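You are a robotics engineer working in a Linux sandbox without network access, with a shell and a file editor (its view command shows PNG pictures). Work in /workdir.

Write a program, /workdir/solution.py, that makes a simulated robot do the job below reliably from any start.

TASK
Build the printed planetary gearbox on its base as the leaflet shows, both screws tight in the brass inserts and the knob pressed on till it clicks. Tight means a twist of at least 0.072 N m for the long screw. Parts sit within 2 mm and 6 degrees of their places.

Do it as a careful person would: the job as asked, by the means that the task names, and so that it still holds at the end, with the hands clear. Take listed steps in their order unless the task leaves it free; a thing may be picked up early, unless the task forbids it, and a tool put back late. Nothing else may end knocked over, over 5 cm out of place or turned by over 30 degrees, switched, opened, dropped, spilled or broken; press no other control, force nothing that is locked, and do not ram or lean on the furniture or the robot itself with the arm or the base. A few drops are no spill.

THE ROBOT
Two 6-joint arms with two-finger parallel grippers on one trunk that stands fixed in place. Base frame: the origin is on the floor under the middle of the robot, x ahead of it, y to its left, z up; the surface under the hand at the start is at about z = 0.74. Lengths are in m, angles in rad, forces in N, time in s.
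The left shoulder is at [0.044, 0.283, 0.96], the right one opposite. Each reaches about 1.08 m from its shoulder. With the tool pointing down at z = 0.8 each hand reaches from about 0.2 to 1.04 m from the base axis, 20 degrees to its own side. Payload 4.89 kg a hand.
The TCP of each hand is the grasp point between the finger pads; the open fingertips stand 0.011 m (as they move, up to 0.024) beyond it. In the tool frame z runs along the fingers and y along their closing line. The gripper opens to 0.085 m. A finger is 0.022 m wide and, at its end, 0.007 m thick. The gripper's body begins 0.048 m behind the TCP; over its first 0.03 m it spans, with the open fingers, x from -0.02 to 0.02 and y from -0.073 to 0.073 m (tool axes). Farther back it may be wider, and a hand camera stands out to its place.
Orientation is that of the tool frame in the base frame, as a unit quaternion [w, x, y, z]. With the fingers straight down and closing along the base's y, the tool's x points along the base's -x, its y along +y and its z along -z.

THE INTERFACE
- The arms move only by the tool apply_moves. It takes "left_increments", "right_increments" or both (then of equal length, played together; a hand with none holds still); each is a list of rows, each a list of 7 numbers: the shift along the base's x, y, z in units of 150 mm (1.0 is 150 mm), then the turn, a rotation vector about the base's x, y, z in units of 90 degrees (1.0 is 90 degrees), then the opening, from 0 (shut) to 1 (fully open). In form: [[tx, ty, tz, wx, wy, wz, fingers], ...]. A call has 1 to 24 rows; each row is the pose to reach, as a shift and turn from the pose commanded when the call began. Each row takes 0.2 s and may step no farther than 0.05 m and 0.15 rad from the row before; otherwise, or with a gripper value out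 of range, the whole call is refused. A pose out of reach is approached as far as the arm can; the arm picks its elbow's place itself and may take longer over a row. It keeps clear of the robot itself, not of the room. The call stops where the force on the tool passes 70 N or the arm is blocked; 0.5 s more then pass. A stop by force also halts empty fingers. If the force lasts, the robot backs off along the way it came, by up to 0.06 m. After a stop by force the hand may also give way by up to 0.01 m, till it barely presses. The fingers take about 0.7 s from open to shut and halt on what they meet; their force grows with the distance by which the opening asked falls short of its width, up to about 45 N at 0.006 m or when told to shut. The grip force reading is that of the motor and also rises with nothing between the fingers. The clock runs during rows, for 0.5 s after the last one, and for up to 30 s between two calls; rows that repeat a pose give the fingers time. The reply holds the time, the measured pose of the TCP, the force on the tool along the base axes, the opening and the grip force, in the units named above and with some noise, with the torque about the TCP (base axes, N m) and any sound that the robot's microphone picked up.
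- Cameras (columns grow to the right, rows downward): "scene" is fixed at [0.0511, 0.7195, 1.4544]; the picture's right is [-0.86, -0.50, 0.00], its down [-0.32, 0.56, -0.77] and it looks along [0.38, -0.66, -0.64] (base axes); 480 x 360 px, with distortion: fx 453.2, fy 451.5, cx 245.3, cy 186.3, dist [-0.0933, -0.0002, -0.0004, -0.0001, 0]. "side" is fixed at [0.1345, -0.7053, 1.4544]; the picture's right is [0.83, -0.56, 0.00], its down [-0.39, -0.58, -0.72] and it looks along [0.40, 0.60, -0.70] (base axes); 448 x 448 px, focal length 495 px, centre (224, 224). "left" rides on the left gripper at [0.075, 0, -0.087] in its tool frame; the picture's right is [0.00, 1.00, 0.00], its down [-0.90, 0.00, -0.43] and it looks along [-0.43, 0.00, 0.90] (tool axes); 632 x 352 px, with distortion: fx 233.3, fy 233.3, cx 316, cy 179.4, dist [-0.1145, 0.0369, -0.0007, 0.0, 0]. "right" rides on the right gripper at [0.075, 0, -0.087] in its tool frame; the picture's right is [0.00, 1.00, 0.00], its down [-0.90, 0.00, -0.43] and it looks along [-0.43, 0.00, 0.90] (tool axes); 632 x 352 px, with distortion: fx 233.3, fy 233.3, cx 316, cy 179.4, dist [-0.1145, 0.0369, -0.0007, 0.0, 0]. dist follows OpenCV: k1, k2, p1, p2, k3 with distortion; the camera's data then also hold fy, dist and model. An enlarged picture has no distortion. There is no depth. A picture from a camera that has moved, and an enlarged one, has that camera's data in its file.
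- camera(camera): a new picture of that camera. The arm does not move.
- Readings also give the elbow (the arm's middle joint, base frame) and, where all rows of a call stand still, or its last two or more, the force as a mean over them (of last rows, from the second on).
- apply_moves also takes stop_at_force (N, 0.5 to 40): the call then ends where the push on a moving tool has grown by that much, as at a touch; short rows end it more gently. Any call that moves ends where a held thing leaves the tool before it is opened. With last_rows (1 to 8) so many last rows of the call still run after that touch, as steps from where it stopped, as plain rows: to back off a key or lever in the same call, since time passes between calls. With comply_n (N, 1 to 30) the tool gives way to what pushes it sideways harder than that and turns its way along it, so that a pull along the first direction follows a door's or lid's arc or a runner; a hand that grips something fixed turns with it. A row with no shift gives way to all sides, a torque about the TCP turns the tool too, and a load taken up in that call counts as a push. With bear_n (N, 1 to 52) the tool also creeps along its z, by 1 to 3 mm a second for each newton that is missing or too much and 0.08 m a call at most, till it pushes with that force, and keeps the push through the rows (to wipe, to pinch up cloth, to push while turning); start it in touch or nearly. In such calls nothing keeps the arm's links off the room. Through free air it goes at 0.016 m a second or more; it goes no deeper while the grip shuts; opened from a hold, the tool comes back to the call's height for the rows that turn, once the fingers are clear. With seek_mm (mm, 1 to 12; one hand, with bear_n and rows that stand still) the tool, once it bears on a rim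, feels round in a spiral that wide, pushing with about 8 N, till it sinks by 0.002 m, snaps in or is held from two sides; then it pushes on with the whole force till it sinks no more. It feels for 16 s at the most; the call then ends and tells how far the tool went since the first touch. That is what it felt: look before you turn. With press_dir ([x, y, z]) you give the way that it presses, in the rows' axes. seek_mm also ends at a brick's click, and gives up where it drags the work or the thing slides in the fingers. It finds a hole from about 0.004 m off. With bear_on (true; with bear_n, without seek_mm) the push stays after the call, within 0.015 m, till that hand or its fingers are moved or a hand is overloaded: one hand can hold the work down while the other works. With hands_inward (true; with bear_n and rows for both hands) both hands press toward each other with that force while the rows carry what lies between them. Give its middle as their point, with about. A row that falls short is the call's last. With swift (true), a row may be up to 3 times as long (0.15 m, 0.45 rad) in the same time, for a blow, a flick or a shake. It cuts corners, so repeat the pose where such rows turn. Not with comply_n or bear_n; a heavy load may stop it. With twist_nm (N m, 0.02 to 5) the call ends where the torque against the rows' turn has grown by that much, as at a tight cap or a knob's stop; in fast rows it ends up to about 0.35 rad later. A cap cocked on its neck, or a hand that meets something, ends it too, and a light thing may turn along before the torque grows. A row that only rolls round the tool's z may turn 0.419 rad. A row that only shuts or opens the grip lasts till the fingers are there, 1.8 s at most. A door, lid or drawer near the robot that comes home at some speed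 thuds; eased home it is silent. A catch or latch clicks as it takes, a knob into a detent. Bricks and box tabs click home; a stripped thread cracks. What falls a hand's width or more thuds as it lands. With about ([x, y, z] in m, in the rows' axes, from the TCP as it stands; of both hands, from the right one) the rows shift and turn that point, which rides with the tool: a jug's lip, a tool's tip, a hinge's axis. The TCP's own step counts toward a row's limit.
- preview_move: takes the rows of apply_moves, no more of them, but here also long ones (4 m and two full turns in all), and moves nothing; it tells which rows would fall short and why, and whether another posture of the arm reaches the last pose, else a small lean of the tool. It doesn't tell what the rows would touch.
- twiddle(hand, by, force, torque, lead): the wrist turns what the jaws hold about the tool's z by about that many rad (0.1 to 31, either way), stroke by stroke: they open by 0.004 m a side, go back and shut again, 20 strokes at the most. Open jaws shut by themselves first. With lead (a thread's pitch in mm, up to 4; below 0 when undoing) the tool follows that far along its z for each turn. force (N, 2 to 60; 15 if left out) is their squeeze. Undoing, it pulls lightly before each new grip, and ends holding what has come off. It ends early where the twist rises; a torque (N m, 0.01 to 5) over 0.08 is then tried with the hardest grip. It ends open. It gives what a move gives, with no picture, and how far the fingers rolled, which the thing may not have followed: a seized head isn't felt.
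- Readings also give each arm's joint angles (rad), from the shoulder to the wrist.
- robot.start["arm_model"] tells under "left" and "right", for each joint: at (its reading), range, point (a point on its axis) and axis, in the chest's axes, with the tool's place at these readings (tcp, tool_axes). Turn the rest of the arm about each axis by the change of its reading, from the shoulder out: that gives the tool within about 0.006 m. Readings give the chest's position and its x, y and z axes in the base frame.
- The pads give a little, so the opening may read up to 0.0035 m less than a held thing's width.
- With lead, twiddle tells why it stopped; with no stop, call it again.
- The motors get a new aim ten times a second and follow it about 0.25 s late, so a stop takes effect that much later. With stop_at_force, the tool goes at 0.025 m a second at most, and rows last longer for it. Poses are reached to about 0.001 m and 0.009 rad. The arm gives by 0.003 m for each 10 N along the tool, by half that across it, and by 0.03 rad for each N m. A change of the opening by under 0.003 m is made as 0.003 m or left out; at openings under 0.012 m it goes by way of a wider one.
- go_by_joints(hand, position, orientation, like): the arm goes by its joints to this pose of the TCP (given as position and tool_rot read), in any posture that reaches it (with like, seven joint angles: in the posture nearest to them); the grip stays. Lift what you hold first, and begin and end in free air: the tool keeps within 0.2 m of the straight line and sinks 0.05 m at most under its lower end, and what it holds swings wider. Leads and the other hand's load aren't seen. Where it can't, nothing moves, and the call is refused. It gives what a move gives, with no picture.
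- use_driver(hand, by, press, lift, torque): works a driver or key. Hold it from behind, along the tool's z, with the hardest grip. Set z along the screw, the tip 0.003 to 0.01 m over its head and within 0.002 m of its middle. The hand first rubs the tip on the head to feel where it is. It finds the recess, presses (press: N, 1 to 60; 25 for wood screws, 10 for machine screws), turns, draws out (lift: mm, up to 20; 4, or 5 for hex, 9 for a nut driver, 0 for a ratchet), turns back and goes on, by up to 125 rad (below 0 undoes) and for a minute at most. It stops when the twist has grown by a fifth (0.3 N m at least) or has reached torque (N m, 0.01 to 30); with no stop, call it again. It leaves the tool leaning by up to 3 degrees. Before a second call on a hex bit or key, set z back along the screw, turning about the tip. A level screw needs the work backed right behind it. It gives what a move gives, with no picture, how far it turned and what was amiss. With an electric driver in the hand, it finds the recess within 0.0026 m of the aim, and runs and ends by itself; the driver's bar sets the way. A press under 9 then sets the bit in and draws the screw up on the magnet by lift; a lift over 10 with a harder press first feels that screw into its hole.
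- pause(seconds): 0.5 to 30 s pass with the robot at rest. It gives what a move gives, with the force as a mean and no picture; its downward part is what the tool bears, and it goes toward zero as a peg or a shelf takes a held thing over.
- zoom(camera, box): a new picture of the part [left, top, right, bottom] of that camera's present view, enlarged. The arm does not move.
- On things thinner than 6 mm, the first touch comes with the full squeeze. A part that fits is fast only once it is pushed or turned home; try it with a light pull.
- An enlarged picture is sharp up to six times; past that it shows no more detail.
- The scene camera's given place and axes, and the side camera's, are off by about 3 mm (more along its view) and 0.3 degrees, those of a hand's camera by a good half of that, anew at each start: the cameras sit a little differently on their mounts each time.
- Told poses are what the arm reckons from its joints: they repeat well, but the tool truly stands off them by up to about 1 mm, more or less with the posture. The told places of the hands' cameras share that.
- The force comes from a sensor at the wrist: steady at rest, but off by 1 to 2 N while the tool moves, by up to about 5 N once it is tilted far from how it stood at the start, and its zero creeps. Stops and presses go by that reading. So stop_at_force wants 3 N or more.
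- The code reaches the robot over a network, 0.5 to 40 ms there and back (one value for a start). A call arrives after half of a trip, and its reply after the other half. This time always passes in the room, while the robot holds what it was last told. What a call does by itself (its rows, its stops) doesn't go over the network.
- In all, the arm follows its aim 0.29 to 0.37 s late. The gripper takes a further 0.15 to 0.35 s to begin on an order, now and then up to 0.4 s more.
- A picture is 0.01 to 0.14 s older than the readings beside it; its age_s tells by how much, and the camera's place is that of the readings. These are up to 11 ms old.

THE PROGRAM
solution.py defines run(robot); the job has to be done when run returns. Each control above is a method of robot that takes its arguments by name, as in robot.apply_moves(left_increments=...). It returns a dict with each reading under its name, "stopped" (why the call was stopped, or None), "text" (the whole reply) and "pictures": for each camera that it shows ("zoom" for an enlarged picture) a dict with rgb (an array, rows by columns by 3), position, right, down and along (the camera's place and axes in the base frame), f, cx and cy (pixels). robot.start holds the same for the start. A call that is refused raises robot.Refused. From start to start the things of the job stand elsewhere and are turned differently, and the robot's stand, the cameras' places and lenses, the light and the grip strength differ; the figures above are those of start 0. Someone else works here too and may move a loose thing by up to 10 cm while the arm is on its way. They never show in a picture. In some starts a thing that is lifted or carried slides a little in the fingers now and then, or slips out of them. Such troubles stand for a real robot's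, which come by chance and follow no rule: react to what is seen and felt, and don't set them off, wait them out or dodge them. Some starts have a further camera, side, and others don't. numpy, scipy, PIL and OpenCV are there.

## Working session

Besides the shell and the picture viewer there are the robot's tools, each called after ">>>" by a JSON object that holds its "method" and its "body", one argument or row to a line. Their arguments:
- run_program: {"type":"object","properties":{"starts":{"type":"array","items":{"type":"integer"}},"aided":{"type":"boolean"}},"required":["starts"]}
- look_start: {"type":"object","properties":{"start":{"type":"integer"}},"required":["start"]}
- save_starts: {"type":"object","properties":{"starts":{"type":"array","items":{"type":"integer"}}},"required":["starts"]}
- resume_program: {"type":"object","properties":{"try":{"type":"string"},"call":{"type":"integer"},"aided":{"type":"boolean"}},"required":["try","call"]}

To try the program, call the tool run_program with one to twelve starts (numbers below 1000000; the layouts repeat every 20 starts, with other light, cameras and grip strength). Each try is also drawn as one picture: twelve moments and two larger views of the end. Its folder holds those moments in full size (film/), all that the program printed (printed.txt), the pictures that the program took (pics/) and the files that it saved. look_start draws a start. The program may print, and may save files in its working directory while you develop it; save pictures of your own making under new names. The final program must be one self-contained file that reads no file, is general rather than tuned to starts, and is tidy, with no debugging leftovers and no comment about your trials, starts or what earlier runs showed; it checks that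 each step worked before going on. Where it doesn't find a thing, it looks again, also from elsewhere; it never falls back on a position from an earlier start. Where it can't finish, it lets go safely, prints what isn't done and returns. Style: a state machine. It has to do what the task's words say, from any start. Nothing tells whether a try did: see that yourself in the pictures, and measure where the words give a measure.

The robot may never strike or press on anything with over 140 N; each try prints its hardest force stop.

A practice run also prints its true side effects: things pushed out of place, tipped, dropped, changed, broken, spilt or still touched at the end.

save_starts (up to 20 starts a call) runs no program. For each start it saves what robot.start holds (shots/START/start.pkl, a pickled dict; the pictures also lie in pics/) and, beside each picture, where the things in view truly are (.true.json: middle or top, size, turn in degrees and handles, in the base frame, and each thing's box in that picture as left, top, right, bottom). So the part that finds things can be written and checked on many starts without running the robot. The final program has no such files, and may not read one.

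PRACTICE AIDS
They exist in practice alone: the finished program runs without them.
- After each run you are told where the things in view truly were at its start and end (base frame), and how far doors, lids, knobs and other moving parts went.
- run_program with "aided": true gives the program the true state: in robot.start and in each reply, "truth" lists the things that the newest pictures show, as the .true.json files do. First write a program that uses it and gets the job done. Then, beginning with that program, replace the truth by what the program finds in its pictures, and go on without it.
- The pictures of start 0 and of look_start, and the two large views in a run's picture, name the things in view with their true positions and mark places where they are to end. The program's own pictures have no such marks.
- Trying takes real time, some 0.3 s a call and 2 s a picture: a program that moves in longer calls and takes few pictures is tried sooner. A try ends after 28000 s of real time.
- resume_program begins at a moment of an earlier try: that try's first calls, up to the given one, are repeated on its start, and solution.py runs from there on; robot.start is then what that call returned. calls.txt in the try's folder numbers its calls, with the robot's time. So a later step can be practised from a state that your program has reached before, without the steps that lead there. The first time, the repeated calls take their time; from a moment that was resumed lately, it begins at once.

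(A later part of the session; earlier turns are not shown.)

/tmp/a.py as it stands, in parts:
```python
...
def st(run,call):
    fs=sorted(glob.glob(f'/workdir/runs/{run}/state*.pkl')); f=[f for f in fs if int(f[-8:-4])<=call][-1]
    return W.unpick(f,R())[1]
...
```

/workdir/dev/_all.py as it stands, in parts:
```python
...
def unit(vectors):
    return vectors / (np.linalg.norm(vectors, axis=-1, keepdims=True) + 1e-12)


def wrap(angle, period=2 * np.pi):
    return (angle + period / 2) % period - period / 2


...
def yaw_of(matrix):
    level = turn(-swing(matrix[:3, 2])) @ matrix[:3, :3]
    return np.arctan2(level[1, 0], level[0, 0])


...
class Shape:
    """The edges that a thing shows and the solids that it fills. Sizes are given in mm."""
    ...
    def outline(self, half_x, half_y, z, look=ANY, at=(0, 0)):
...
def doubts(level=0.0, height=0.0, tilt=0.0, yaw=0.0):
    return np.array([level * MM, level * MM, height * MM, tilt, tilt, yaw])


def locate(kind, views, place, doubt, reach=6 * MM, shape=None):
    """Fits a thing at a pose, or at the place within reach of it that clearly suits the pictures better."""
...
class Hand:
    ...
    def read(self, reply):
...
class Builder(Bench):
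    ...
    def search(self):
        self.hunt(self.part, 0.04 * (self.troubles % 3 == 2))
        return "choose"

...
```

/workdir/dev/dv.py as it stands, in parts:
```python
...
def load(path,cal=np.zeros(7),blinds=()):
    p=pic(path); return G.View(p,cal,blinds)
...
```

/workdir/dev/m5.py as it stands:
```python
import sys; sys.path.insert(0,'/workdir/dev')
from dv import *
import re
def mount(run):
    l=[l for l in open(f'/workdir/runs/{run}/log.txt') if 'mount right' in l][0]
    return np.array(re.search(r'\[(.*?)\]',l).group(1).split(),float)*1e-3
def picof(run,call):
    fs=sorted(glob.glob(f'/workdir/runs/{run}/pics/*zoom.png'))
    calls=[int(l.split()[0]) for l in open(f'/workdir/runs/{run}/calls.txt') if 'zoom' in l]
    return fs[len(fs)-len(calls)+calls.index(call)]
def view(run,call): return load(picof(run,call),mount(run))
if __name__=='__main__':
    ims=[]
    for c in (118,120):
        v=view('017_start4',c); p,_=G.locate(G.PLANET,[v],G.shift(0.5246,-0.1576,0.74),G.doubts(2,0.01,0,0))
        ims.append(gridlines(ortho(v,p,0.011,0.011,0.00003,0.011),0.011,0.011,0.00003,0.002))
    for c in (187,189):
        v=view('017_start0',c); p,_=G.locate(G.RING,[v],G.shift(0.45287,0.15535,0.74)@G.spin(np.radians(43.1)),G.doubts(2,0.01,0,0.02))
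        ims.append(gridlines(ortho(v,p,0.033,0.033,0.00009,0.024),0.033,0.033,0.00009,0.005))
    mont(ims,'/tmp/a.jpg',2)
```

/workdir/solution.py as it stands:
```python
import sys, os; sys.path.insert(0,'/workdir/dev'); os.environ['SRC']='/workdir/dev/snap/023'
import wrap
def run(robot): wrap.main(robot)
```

View /workdir/v/a.jpg

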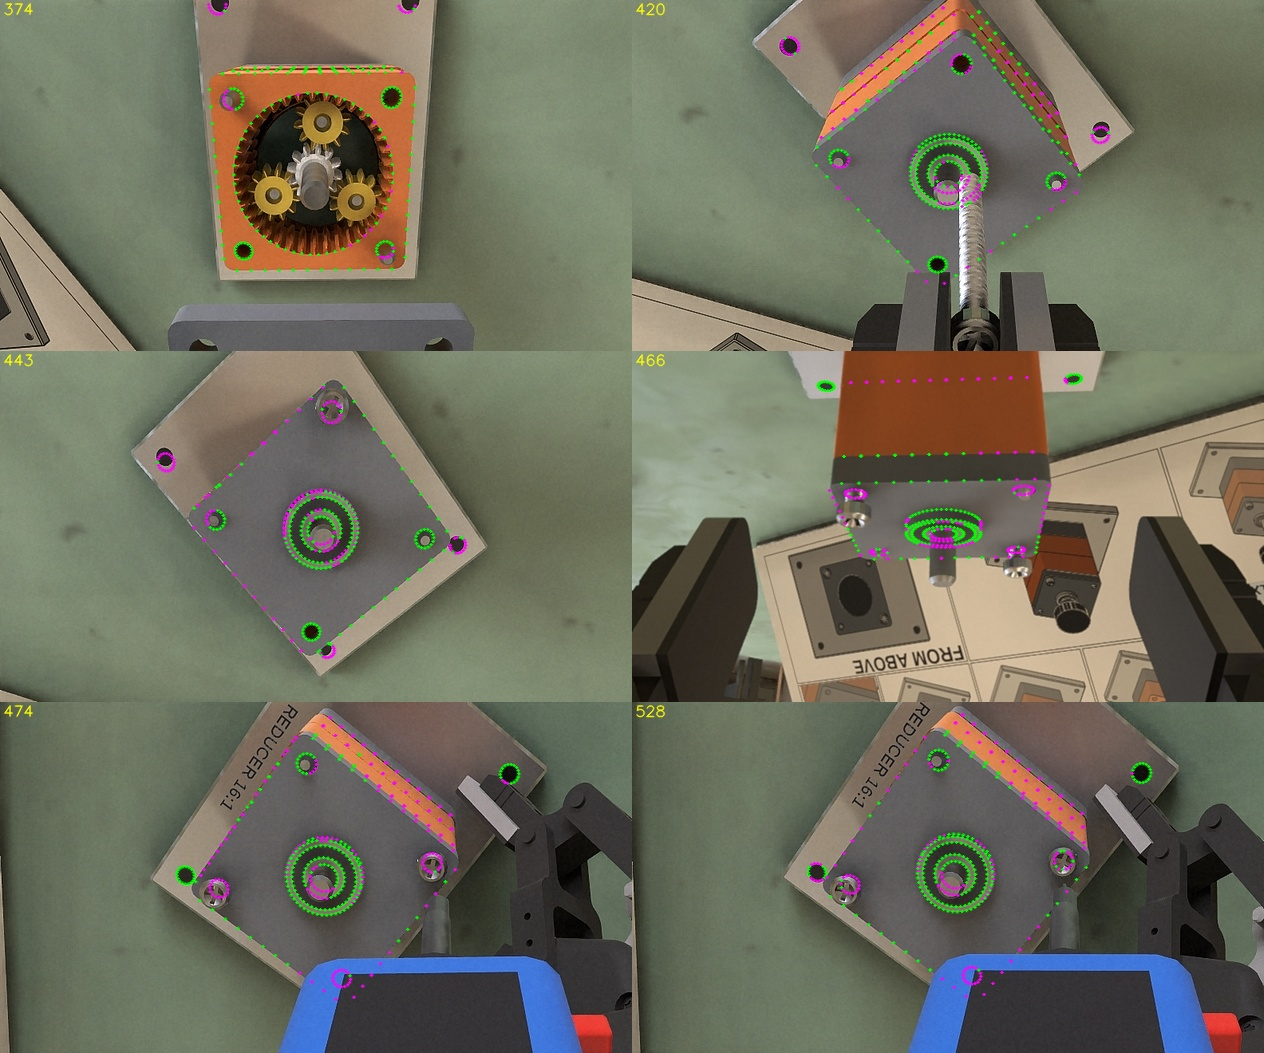

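```bash
cd /workdir && grep -h "mount" runs/023_start*/log.txt | sed 's/  */ /g' | cut -c1-90 | paste - - ; cat > /tmp/b.py <<'EOF'
exec(open('/tmp/a.py').read().split("if __name__")[0])
from m5 import picof
from gearbox import *
plate=Shape().box(59,44,0,9).box(29,29,10,86).rim(3.2, 10, DARKER, [(x, y) for x in (-50, 50) for y in (-35, 35)]).outline(59.5,44.5,9.5)
for run in ('023_start76','023_start75','023_start70','023_start72'):
  print(run)
  L=open(f'runs/{run}/log.txt').read().split('\n')
  cs=[int(re.search(r'#(\d+)',l).group(1)) for l in L if 'measure_stack' in l]
  for c in cs[12:21]:
    B=st(run,c); h=B.hand
    if B.index>=18: continue
    v=load(picof(run,c),h.mount)
    top=[t for t in B.built if t.kind in (RING,COVER)][-1]
    a=locate(BASE,[v],B.base.place,doubts(3,0,0,0.05),shape=plate); b=locate(top.kind,[v],top.place,doubts(3,0,0,0.05))
    d=(b.place-a.place)[:3,3]*1e3; yaw=np.degrees(np.arctan2(v.camera[1,0],v.camera[0,0]))
    r=unit(v.camera[:3,0]*(1,1,0)); u=np.cross(r,UP)
    print('  ',c,h.name[0],top.kind.name,'plate %.2f top %.2f'%(a.share,b.share),'world %5.2f %5.2f'%tuple(d[:2]),'cam %5.2f %5.2f'%(d@r,d@u),'camyaw %4.0f'%yaw,'dyaw %.2f'%np.degrees(wrap(yaw_of(b.place)-yaw_of(a.place),np.pi/2)),'eye z %.3f'%v.eye[2],'plate',np.round(a.place[:2,3]*1e3,1))
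EOF
python3 /tmp/b.py
```

```text
 mount right [-0.9712 0.4734 -2.4766 -2.3033 -0.8463 -0.5014 1.8982]	 mount left [-0.245 -1.235 -0.2371 -0.5166 1.3254 -0.0265 2.1516]
 mount right [-1.0612 0.5219 -1.5194 -1.1924 -1.5317 -1.1071 0.7398]	 mount left [-0.7758 -0.5008 -5.28 1.0854 1.187 2.5553 1.1492]
 mount right [-0.4553 -0.8783 -3.0173 -1.3994 0.6731 0.6341 1.155 ]	 mount left [ 0.1735 -0.8182 -0.642 0.7788 1.6154 1.8528 1.9329]
 mount right [-0.5503 1.1245 -0.4215 0.0025 -3.7643 -0.8224 1.4689]	 mount left [-0.7005 -1.2818 1.1972 0.3103 1.4796 0.3164 0.9528]
 mount right [ 0.3119 1.3794 0.3997 -0.8772 2.8685 0.2862 1.7006]	 mount left [-1.5278 -2.1484 -2.5936 -1.8256 0.015 0.4225 1.4056]
 mount right [-0.2727 1.2383 -1.1477 0.9079 -0.1486 0.4544 1.3028]	 mount left [ 0.1838 -1.4394 -1.3989 -0.6217 -4.7223 -0.864 1.8048]
 mount right [-0.2029 1.7065 0.1016 -0.8379 -1.8827 0.7047 1.8003]	 mount left [ 0.9105 0.8364 -0.0603 3.7368 -0.5395 1.8112 1.8699]
 mount right [ 1.9205 -0.3373 -1.1491 -0.3977 6.4594 1.6675 0.4918]	 mount left [-1.3555 -0.8118 -2.0364 -0.6268 -1.1692 0.5198 0.8488]
 mount right [-0.9106 1.2319 0.9857 1.2711 -0.2856 0.0757 2.2932]	 mount left [ 1.2594 -1.7736 -0.9255 0.8006 3.1852 2.2605 -1.94 ]
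 mount right [-1.7327 -0.1469 -2.2167 -1.0472 1.1609 1.2126 1.4692]	 mount left [-0.8459 1.8882 -3.9627 3.7913 -1.3309 -0.8139 1.3181]
023_start76
   312 r ring plate 0.73 top 0.79 world -0.10  0.55 cam  0.41  0.37 camyaw  142 dyaw 0.24 eye z 0.987 plate [498.7 -17.3]
   327 r ring plate 0.69 top 0.79 world -1.07 -0.09 cam  0.80 -0.72 camyaw  142 dyaw 0.03 eye z 0.987 plate [499.3 -16.6]
   348 r ring plate 0.67 top 0.76 world  0.31 -0.05 cam -0.12  0.29 camyaw  103 dyaw -0.14 eye z 0.990 plate [498.2 -16.8]
   374 r ring plate 0.61 top 0.88 world  1.06  0.45 cam -0.56  1.01 camyaw  142 dyaw 0.14 eye z 0.996 plate [498.8 -17.2]
   395 r cover plate 0.61 top 0.86 world  1.26  0.56 cam  0.09  1.38 camyaw  110 dyaw -1.20 eye z 1.002 plate [498.  -16.6]
   420 r cover plate 0.53 top 0.70 world  0.54  0.71 cam  0.57  0.69 camyaw  103 dyaw -0.96 eye z 1.040 plate [499.1 -16.7]
   443 r cover plate 0.38 top 0.49 world  0.71  1.20 cam  1.02  0.96 camyaw  103 dyaw 0.32 eye z 1.042 plate [498.9 -16.2]
023_start75
   317 r ring plate 0.66 top 0.77 world -0.11 -0.25 cam -0.27 -0.05 camyaw   76 dyaw -0.19 eye z 0.988 plate [ 414.4 -178.5]
   339 r ring plate 0.56 top 0.81 world -0.22  0.19 cam  0.22 -0.18 camyaw  101 dyaw 0.26 eye z 0.992 plate [ 414.5 -178.7]
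   360 r ring plate 0.69 top 0.85 world -0.22  0.06 cam -0.00 -0.23 camyaw   76 dyaw 0.23 eye z 0.998 plate [ 414.5 -178.7]
   383 r cover plate 0.74 top 0.88 world  0.11 -0.29 cam -0.25  0.18 camyaw   76 dyaw 0.20 eye z 1.003 plate [ 414.6 -178.6]
   412 r cover plate 0.65 top 0.63 world  0.21 -0.02 cam -0.13  0.17 camyaw  121 dyaw 0.13 eye z 1.043 plate [ 414.6 -178.6]
   435 r cover plate 0.71 top 0.46 world  0.94 -0.44 cam -0.86  0.58 camyaw  121 dyaw -0.72 eye z 1.042 plate [ 415.3 -179. ]
023_start70
   321 l ring plate 0.44 top 0.62 world -0.14 -0.13 cam -0.12 -0.14 camyaw   91 dyaw 0.29 eye z 1.003 plate [435.3  20.1]
   340 l ring plate 0.33 top 0.69 world  0.14 -0.76 cam -0.76  0.12 camyaw   92 dyaw -0.10 eye z 1.002 plate [435.5  20.7]
   355 l ring plate 0.43 top 0.62 world -0.15 -0.69 cam -0.69 -0.16 camyaw   92 dyaw 0.05 eye z 1.003 plate [435.3  20.7]
   385 l ring plate 0.62 top 0.65 world  0.47  0.19 cam  0.17  0.48 camyaw   92 dyaw 0.19 eye z 0.993 plate [435.4  20.3]
   409 l ring plate 0.57 top 0.74 world  1.00 -0.58 cam -0.14  1.15 camyaw   67 dyaw 0.51 eye z 0.996 plate [435.3  20. ]
   430 l ring plate 0.75 top 0.73 world  1.01 -0.78 cam -0.82  0.98 camyaw   92 dyaw 0.49 eye z 1.002 plate [435.2  20.2]
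   450 l cover plate 0.41 top 0.73 world  1.26 -1.20 cam -0.27  1.72 camyaw   56 dyaw 0.74 eye z 1.007 plate [435.2  20.1]
   479 l cover plate 0.49 top 0.52 world  1.33 -1.37 cam -0.12  1.91 camyaw   48 dyaw 0.67 eye z 1.046 plate [435.1  20. ]
   508 r cover plate 0.56 top 0.56 world  0.47 -0.31 cam  0.01  0.56 camyaw   55 dyaw 1.02 eye z 1.042 plate [435.8  18. ]
023_start72
   335 r ring plate 0.62 top 0.77 world  0.20  0.08 cam  0.11  0.19 camyaw   83 dyaw -0.12 eye z 0.989 plate [ 554.9 -146.8]
   353 r ring plate 0.54 top 0.77 world -0.44  0.10 cam  0.05 -0.45 camyaw   83 dyaw -0.29 eye z 0.989 plate [ 555.2 -147.1]
   376 r ring plate 0.54 top 0.66 world  0.15  0.11 cam  0.07  0.17 camyaw  104 dyaw -0.01 eye z 1.007 plate [ 554.9 -147.1]
   397 r ring plate 0.65 top 0.79 world  0.10 -0.15 cam -0.14  0.12 camyaw   83 dyaw -0.33 eye z 0.998 plate [ 554.9 -147.2]
   420 r cover plate 0.61 top 0.97 world  0.24 -0.06 cam -0.12  0.22 camyaw  106 dyaw 0.09 eye z 1.003 plate [ 554.9 -147.3]
   448 r cover plate 0.64 top 0.49 world  0.15 -0.52 cam -0.20  0.50 camyaw   38 dyaw -0.21 eye z 1.043 plate [ 555.  -147.5]
   471 r cover plate 0.68 top 0.61 world  0.02  0.43 cam  0.28 -0.33 camyaw   38 dyaw 0.56 eye z 1.043 plate [ 554.6 -148.1]
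```

```bash
cd /workdir; ls; wc -l src/*.py; cat tools/snap.sh; cat tools/ed.py
```

```text
dev
pics
runs
shots
solution.py
src
start0
tools
v
   89 src/a_head.py
  109 src/b_shape.py
  104 src/c_kinds.py
  288 src/d_view.py
  121 src/e_survey.py
  225 src/f_hand.py
  130 src/g_room.py
   40 src/h_steps.py
  231 src/i_bench.py
  526 src/j_build.py
 1863 total
#!/bin/bash
# snap.sh NAME [main-args]: freeze src and point solution.py (dev wrapper) at it
rm -rf /workdir/dev/snap/$1; mkdir -p /workdir/dev/snap/$1; cp /workdir/src/*.py /workdir/dev/snap/$1/
cat /workdir/src/*.py > /workdir/dev/snap/$1.txt
cat > /workdir/solution.py <<EOT
import sys, os; sys.path.insert(0,'/workdir/dev'); os.environ['SRC']='/workdir/dev/snap/$1'
import wrap
def run(robot): ${2:-wrap.main(robot)}
EOT
def sub(path,old,new,count=1):
    path='/workdir/src/'+path if '/' not in path else path
    s=open(path).read(); assert s.count(old)>=1,(path,old); assert count!=1 or s.count(old)==1,('many',path,old); open(path,'w').write(s.replace(old,new))
def between(path,a,b,new):
    """replace from the start of a up to (not including) b; b None = end"""
    path='/workdir/src/'+path if '/' not in path else path
    s=open(path).read(); assert s.count(a)==1,(path,a,s.count(a)); i=s.index(a); j=s.index(b,i+1) if b else len(s); open(path,'w').write(s[:i]+new+s[j:])
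```

```bash
cd /workdir; cat src/a_head.py src/b_shape.py src/c_kinds.py
```

```text
"""Builds the printed planetary gearbox on its base, in the order of the leaflet.

Things are found by their colours in a survey of the table and then measured by fitting
their edges in enlarged pictures. A state machine takes each part through
FIND, PICK, CARRY, FIT and CHECK, and goes back to an earlier state where one fails.
"""
import itertools
from typing import NamedTuple

import cv2
import numpy as np
from scipy.optimize import least_squares
from scipy.spatial.transform import Rotation

MM = 0.001
TABLE = 0.74
UP = np.array([0.0, 0.0, 1.0])


# ---------------------------------------------------------------- poses

def turn(vector):
    return Rotation.from_rotvec(vector).as_matrix()


def turn_vector(matrix):
    return Rotation.from_matrix(matrix[:3, :3]).as_rotvec()


def pose(position=(0, 0, 0), rotation=np.eye(3)):
    matrix = np.eye(4)
    matrix[:3, :3], matrix[:3, 3] = rotation, position
    return matrix


def spin(angle):
    return pose(rotation=turn(UP * angle))


def lean(angle):
    return pose(rotation=turn([0, angle, 0]))


def shift(x=0.0, y=0.0, z=0.0):
    return pose((x, y, z))


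def inverse(matrix):
    return np.linalg.inv(matrix)


def carry(matrix, points):
    return np.asarray(points) @ matrix[:3, :3].T + matrix[:3, 3]


def unit(vectors):
    return vectors / (np.linalg.norm(vectors, axis=-1, keepdims=True) + 1e-12)


def wrap(angle, period=2 * np.pi):
    return (angle + period / 2) % period - period / 2


def swing(axis):
    """The shortest turn that takes the vertical to this axis, as a rotation vector."""
    side = np.cross(UP, axis)
    if np.linalg.norm(side) < 1e-9:
        side = np.array([1e-9, 0, 0])
    return unit(side) * np.arccos(np.clip(axis[2], -1, 1))


def tilt_of(matrix):
    return np.arccos(np.clip(matrix[2, 2], -1, 1))


def yaw_of(matrix):
    level = turn(-swing(matrix[:3, 2])) @ matrix[:3, :3]
    return np.arctan2(level[1, 0], level[0, 0])


def upright(matrix):
    return pose(matrix[:3, 3]) @ spin(yaw_of(matrix))


def apart(a, b):
    """The level distance between two poses."""
    return np.linalg.norm(a[:2, 3] - b[:2, 3])


# ---------------------------------------------------------------- shapes

# How the inside of an edge differs from its outside, as weights on red, green and blue.
ANY = (0, 0, 0)
DARKER = (-0.33, -0.33, -0.33)
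LIGHTER = (0.33, 0.33, 0.33)
YELLOWER = (0.6, 0.2, -0.8)
REDDER = (0.7, -0.7, 0)
BLUER = (-0.7, 0, 0.7)


class Shape:
    """The edges that a thing shows and the solids that it fills. Sizes are given in mm."""

    def __init__(self):
        self.lines = np.zeros((0, 12))  # point, tangent, outward direction, look
        self.sides = []                 # cylinders whose outline depends on the view
        self.solids = []                # middle, half sizes, whether round

    def _add(self, points, tangents, outward, look):
        rows = np.hstack(np.broadcast_arrays(points * MM, tangents, outward, np.array(look, float)))
        self.lines = np.vstack([self.lines, rows])
        return self

    def rim(self, radius, z, look=ANY, at=((0, 0),)):
        count = int(np.clip(4 * radius + 6, 12, 56))
        angle = (np.arange(count) + 0.5) * 2 * np.pi / count
        out = np.column_stack([np.cos(angle), np.sin(angle), 0 * angle])
        for x, y in at:
            self._add(out * radius + (x, y, z), np.cross(UP, out), out, look)
        return self

    def outline(self, half_x, half_y, z, look=ANY, at=(0, 0)):
        half = np.array([half_x, half_y, 0])
        for out in np.array([[1.0, 0, 0], [-1, 0, 0], [0, 1, 0], [0, -1, 0]]):
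            along = np.cross(UP, out)
            length = abs(along @ half) - min(4, min(half_x, half_y) / 3)
            steps = np.linspace(-length, length, int(np.clip(length / 2, 4, 14)))[:, None]
            self._add(out * half + along * steps + (*at, z), along, out, look)
        return self

    def panel(self, x, half_y, low, high, look):
        """A rectangle on an upright face."""
        flat = Shape().outline((high - low) / 2, half_y, x, look, ((low + high) / 2, 0))
        self.lines = np.vstack([self.lines, flat.lines[:, [2, 1, 0, 5, 4, 3, 8, 7, 6, 9, 10, 11]]])
        return self

    def cylinder(self, radius, low, high, look=None, at=((0, 0),)):
        for x, y in at:
            middle = np.array([x, y, (low + high) / 2]) * MM
            half = np.array([radius, radius, (high - low) / 2]) * MM
            self.solids.append((middle, half, True))
            if look is not None:
                self.sides.append((middle, half, look))
        return self

    def box(self, half_x, half_y, low, high, at=(0, 0)):
        self.solids.append((np.array([*at, (low + high) / 2]) * MM,
                            np.array([half_x, half_y, (high - low) / 2]) * MM, False))
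        return self

    def plus(self, other, offset):
        """This shape joined with another one that is shifted by the offset (m)."""
        both = Shape()
        both.lines = np.vstack([self.lines, other.lines + np.r_[offset, np.zeros(9)]])
        both.sides = self.sides + [(middle + offset, *rest) for middle, *rest in other.sides]
        both.solids = self.solids + [(middle + offset, *rest) for middle, *rest in other.solids]
        return both

    def edges(self, eye):
        """The edge rows that can be seen from a point given in the shape's frame."""
        rows = [self.lines]
        for middle, half, look in self.sides:
            sight = (eye - middle) * (1, 1, 0)
            if np.linalg.norm(sight) < half[0] + 0.15 * abs(eye[2] - middle[2]):
                continue
            steps = np.linspace(-1, 1, int(np.clip(half[2] / MM, 3, 14))) * (half[2] - 1.2 * MM)
            angle = np.arccos(half[0] / np.linalg.norm(sight))
            for side in (-angle, angle):
                out = turn(UP * side) @ unit(sight)
                points = middle + out * half[0] + steps[:, None] * UP
                rows.append(np.hstack(np.broadcast_arrays(points, UP, out, np.array(look, float))))
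        rows = np.vstack(rows)
        return rows[~self.hides(rows[:, :3], eye)]

    def hides(self, points, eye, grow=-0.2 * MM):
        hidden = np.zeros(len(points), bool)
        ray = eye - points + 1e-12
        for middle, half, is_round in self.solids:
            start, half = points - middle, half + grow
            ends = np.sort([(-half - start) / ray, (half - start) / ray], axis=0)
            if is_round:
                a, b = (ray[:, :2] ** 2).sum(1), (ray[:, :2] * start[:, :2]).sum(1)
                square = b * b - a * ((start[:, :2] ** 2).sum(1) - half[0] ** 2)
                root = np.sqrt(np.maximum(square, 0))
                ends[:, :, 0] = ends[:, :, 1] = (-b - root) / a, (-b + root) / a
            hidden |= np.maximum(ends[0].max(1), 0) < np.minimum(ends[1].min(1), 1)
        return hidden

    def hulls(self):
        """Points that span each solid."""
        angle = np.arange(12) * np.pi / 6
        disc = np.column_stack([np.cos(angle), np.sin(angle)])
        square = np.array([[1, 1], [1, -1], [-1, -1], [-1, 1]])
        return [middle + half * np.array([(x, y, z) for z in (-1, 1)
                                          for x, y in (disc if is_round else square)])
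                for middle, half, is_round in self.solids]


# ---------------------------------------------------------------- the things of the kit

PINS = [(15 * np.cos(a), 15 * np.sin(a)) for a in np.arange(3) * 2 * np.pi / 3]
INSERTS = [(-22.5, 22.5), (22.5, -22.5)]
DOWEL_HOLES = [(22.5, 22.5), (-22.5, -22.5)]
CORNERS = INSERTS + DOWEL_HOLES
RACK_SLOTS = [-52.5, -17.5, 17.5, 52.5]
BOARD_PEGS = [(x, y) for x in (-20, 22, 64) for y in (-28, 28)]


class Kind:
    """A sort of thing. Its frame has the origin at its lower end and z up, as it is built in. Sizes in mm.

    mark: height and rings (colour, inner and outer radius, weight) by which it is spotted
    period: the turn after which it looks the same, 0 if it is round
    width, middle: size and height of the section that is gripped; tips: where the fingertips reach to
    rests: tilt (degrees) and height of the ground under it, for the ways in which it is laid out
    falls: tilts at which it may lie after a fall
    sure: the share of its edges that must agree with a picture
    teeth: the height of a gear's upper face
    """

    def __init__(self, name, shape, mark=None, period=0.0, width=0.0, middle=0.0, tips=0.0,
                 rests=((0, 0),), falls=(), either_way=False, sure=0.5, teeth=0.0):
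        self.name, self.shape, self.mark, self.period = name, shape, mark, period
        self.width, self.middle, self.tips = width * MM, UP * middle * MM, tips * MM
        self.rests, self.falls, self.either_way, self.sure, self.teeth = rests, falls, either_way, sure, teeth
        self.hull = np.vstack(shape.hulls())
        self.height = self.hull[:, 2].max()
        self.size = np.ptp(self.hull, axis=0).max()
        self.stands = self.height < 0.05


def carrier(stem, low):
    shape = Shape().cylinder(stem, 0, low).cylinder(20, low + 0.65, low + 7.35, ANY)
    shape.rim(20, low + 7.35).rim(20, low + 0.65).cylinder(2.45, low + 8, low + 17.7, ANY, PINS)
    return shape.rim(1.55, low + 19, ANY, PINS).rim(2.45, low + 17.7, ANY, PINS)


def square(high):
    shape = Shape().box(29.05, 29.05, 0, high).outline(29.05, 29.05, high).outline(29.05, 29.05, 0)
    return shape.rim(2.72, high, DARKER, CORNERS).rim(2.72, 0, DARKER, CORNERS)


BASE = Kind("base", Shape().box(60, 45, 0, 10).box(29, 29, 10, 30).outline(59.5, 44.5, 9.5)
            .rim(3.2, 10, DARKER, [(x, y) for x in (-50, 50) for y in (-35, 35)])
            .outline(29.05, 29.05, 30).rim(11.12, 30, DARKER).rim(4.5, 30, YELLOWER, INSERTS)
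            .rim(2.26, 30, DARKER, INSERTS).rim(2.6, 30, DARKER, DOWEL_HOLES),
            (30, [("grey", 13, 26, 0.6), ("table", 30, 42, -1), ("light", 13, 20, 0.6), ("light", 0, 9, -0.6)]),
            np.pi, sure=0.3)
BEARING = Kind("bearing", Shape().cylinder(11, 0, 7, ANY).rim(3.97, 7).rim(5.97, 7, LIGHTER).rim(9.38, 7, DARKER)
               .rim(11, 7).rim(11, 0).rim(3.97, 0).rim(5.97, 0, LIGHTER).rim(9.38, 0, DARKER),
               (20, [("dim", 6.5, 9, 1), ("dim", 12, 16, -1), ("dim", 3.5, 5.5, -0.3)]),
               width=22, middle=5, tips=2.5, rests=[(0, 13), (0, 0), (0, 6)], falls=(18, 35, 65, 90),
               either_way=True)
OUTPUT_CARRIER = Kind("output carrier", carrier(3.95, 16), (22, [("red", 0, 14, 1)]), 2 * np.pi / 3,
                      width=40, middle=20, tips=15.5, rests=[(0, 0), (45, 0)], falls=(25, 90, 120, 180), sure=0.4)
MIDDLE_CARRIER = Kind("middle carrier", carrier(8.6, 13), (20, [("teal", 0, 14, 1)]), 2 * np.pi / 3,
                      width=40, middle=17, tips=14.5, rests=[(0, 0), (49, 0)], falls=(25, 90, 120, 180), sure=0.4)
PLANET = Kind("planet", Shape().cylinder(6, 0, 12).cylinder(8.5, 2, 10, YELLOWER).rim(2.59, 12, DARKER)
              .rim(6.03, 12, LIGHTER).rim(2.59, 0, DARKER).rim(6.03, 0, LIGHTER),
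              (13, [("yellow", 3, 7, 1), ("yellow", 12, 16, -1)]),
              width=17, middle=7, tips=3, rests=[(0, 0), (0, 6)], falls=(15, 30, 50, 70, 90),
              either_way=True, teeth=12)
RING = Kind("ring", square(24).rim(23.9, 24, DARKER).rim(23.9, 0, DARKER),
            (24, [("orange", 25, 29, 1), ("orange", 38, 44, -1)]), np.pi / 2,
            width=58, middle=15, tips=8, falls=(12, 30, 90), either_way=True)
SUN = Kind("sun gear", Shape().cylinder(8.6, 0, 10).cylinder(3.95, 13, 40.7, ANY).rim(2.8, 42)
           .rim(3.95, 40.7).rim(5.9, 11.6),
           (11, [("pale", 0, 7, 1), ("table", 13, 18, 0.7), ("all", 13, 18, -0.7)]),
           width=8, middle=30, tips=20, falls=(25, 70, 85, 98), sure=0.35, teeth=12)
COVER = Kind("cover", square(8).rim(11.16, 8, DARKER).rim(4.4, 4).rim(4.4, 0),
             (18, [("grey", 12, 26, 1), ("table", 38, 44, 0.3), ("all", 38, 44, -0.3)]), np.pi / 2,
             width=58, middle=4, tips=0.8, rests=[(0, 10), (0, 0)], falls=(12, 28, 180))
KNOB = Kind("knob", Shape().cylinder(9, 0, 11).cylinder(17, 11.1, 21.05, DARKER).rim(17, 21.05, DARKER)
            .rim(17, 11.1, DARKER),
            (20, [("black", 0, 14, 1), ("black", 21, 26, -1)]),
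            width=34, middle=16, tips=10.5, falls=(25, 54, 90, 180), sure=0.35)
DOWEL = Kind("dowel", Shape().cylinder(2.5, 1.5, 76.5, ANY).cylinder(1.4, 0, 78).rim(2.5, 1.5).rim(2.5, 76.5)
             .rim(1.4, 0).rim(1.4, 78),
             width=5, middle=65, tips=52, falls=(72, 81, 90), either_way=True, sure=0.4)
SCREW_HEAD = (Shape().cylinder(4.5, 61, 64, ANY).cylinder(3.6, 64, 65).rim(4.5, 61).rim(4.5, 64)
              .rim(3.6, 65).rim(2.75, 65))
SCREW = Kind("screw", SCREW_HEAD.plus(Shape().cylinder(2.6, 0, 61, ANY).rim(2.5, 0), 0 * UP),
             width=9, middle=62.5, tips=58, falls=(70, 79, 88, 97, 106), sure=0.35)
DRIVER = Kind("driver", Shape().box(21, 21, 123, 222).box(16, 16, 222, 226).cylinder(12, 98, 123)
              .cylinder(3.45, 30, 98, ANY).cylinder(3.05, 13.6, 30, ANY).cylinder(1.5, 9, 13.6).rim(3.05, 13.6)
              .outline(5.1, 1.15, 226, LIGHTER).outline(1.15, 5.1, 226, LIGHTER).outline(20.8, 20.8, 221, BLUER)
              .panel(21.1, 12.9, 130.6, 195.9, DARKER).panel(-21.1, 12.9, 130.6, 195.9, DARKER),
              (226, [("blue", 7, 18, 1), ("blue", 0, 2, -0.5)]), np.pi,
              width=42, middle=200, tips=180, rests=[(0, 9)], falls=(80, 90), sure=0.4)
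BLOCK = Kind("block", Shape().box(52.5, 35, 0, 70).outline(52.5, 35, 70, REDDER).rim(5, 70, DARKER),
             period=np.pi, sure=0.3)
RACK = Kind("rack", Shape().box(67.5, 12, 0, 36).outline(67.5, 12.1, 36, LIGHTER)
            .box(27, 22, 0, 22, (-40.4, -50)).outline(27, 22, 22, LIGHTER, (-40.4, -50))
            .rim(4, 22, DARKER, [(-40.4, -50)]).box(50, 23, 0, 12, (38, -50))
            .rim(9.05, 12, DARKER, [(12.5, -50), (62.5, -50)]).box(79, 45, 0, 6, (9, -30)),
            (22, [("light", 0, 3, -0.6), ("light", 6, 10, 0.6), ("wood", 7, 18, 0.6), ("all", 7, 18, -0.6)],
             (-40.4, -50)), 2 * np.pi)
BOARD = Kind("board", Shape().box(85, 50, 0, 6).outline(85, 50, 6, REDDER)
             .cylinder(2.5, 6, 14, at=BOARD_PEGS).cylinder(8, 6, 13, at=[(-62, -28), (-62, 28)])
             .cylinder(3.5, 13, 18, at=[(-62, -28), (-62, 28)]), period=2 * np.pi, sure=0.3)
```

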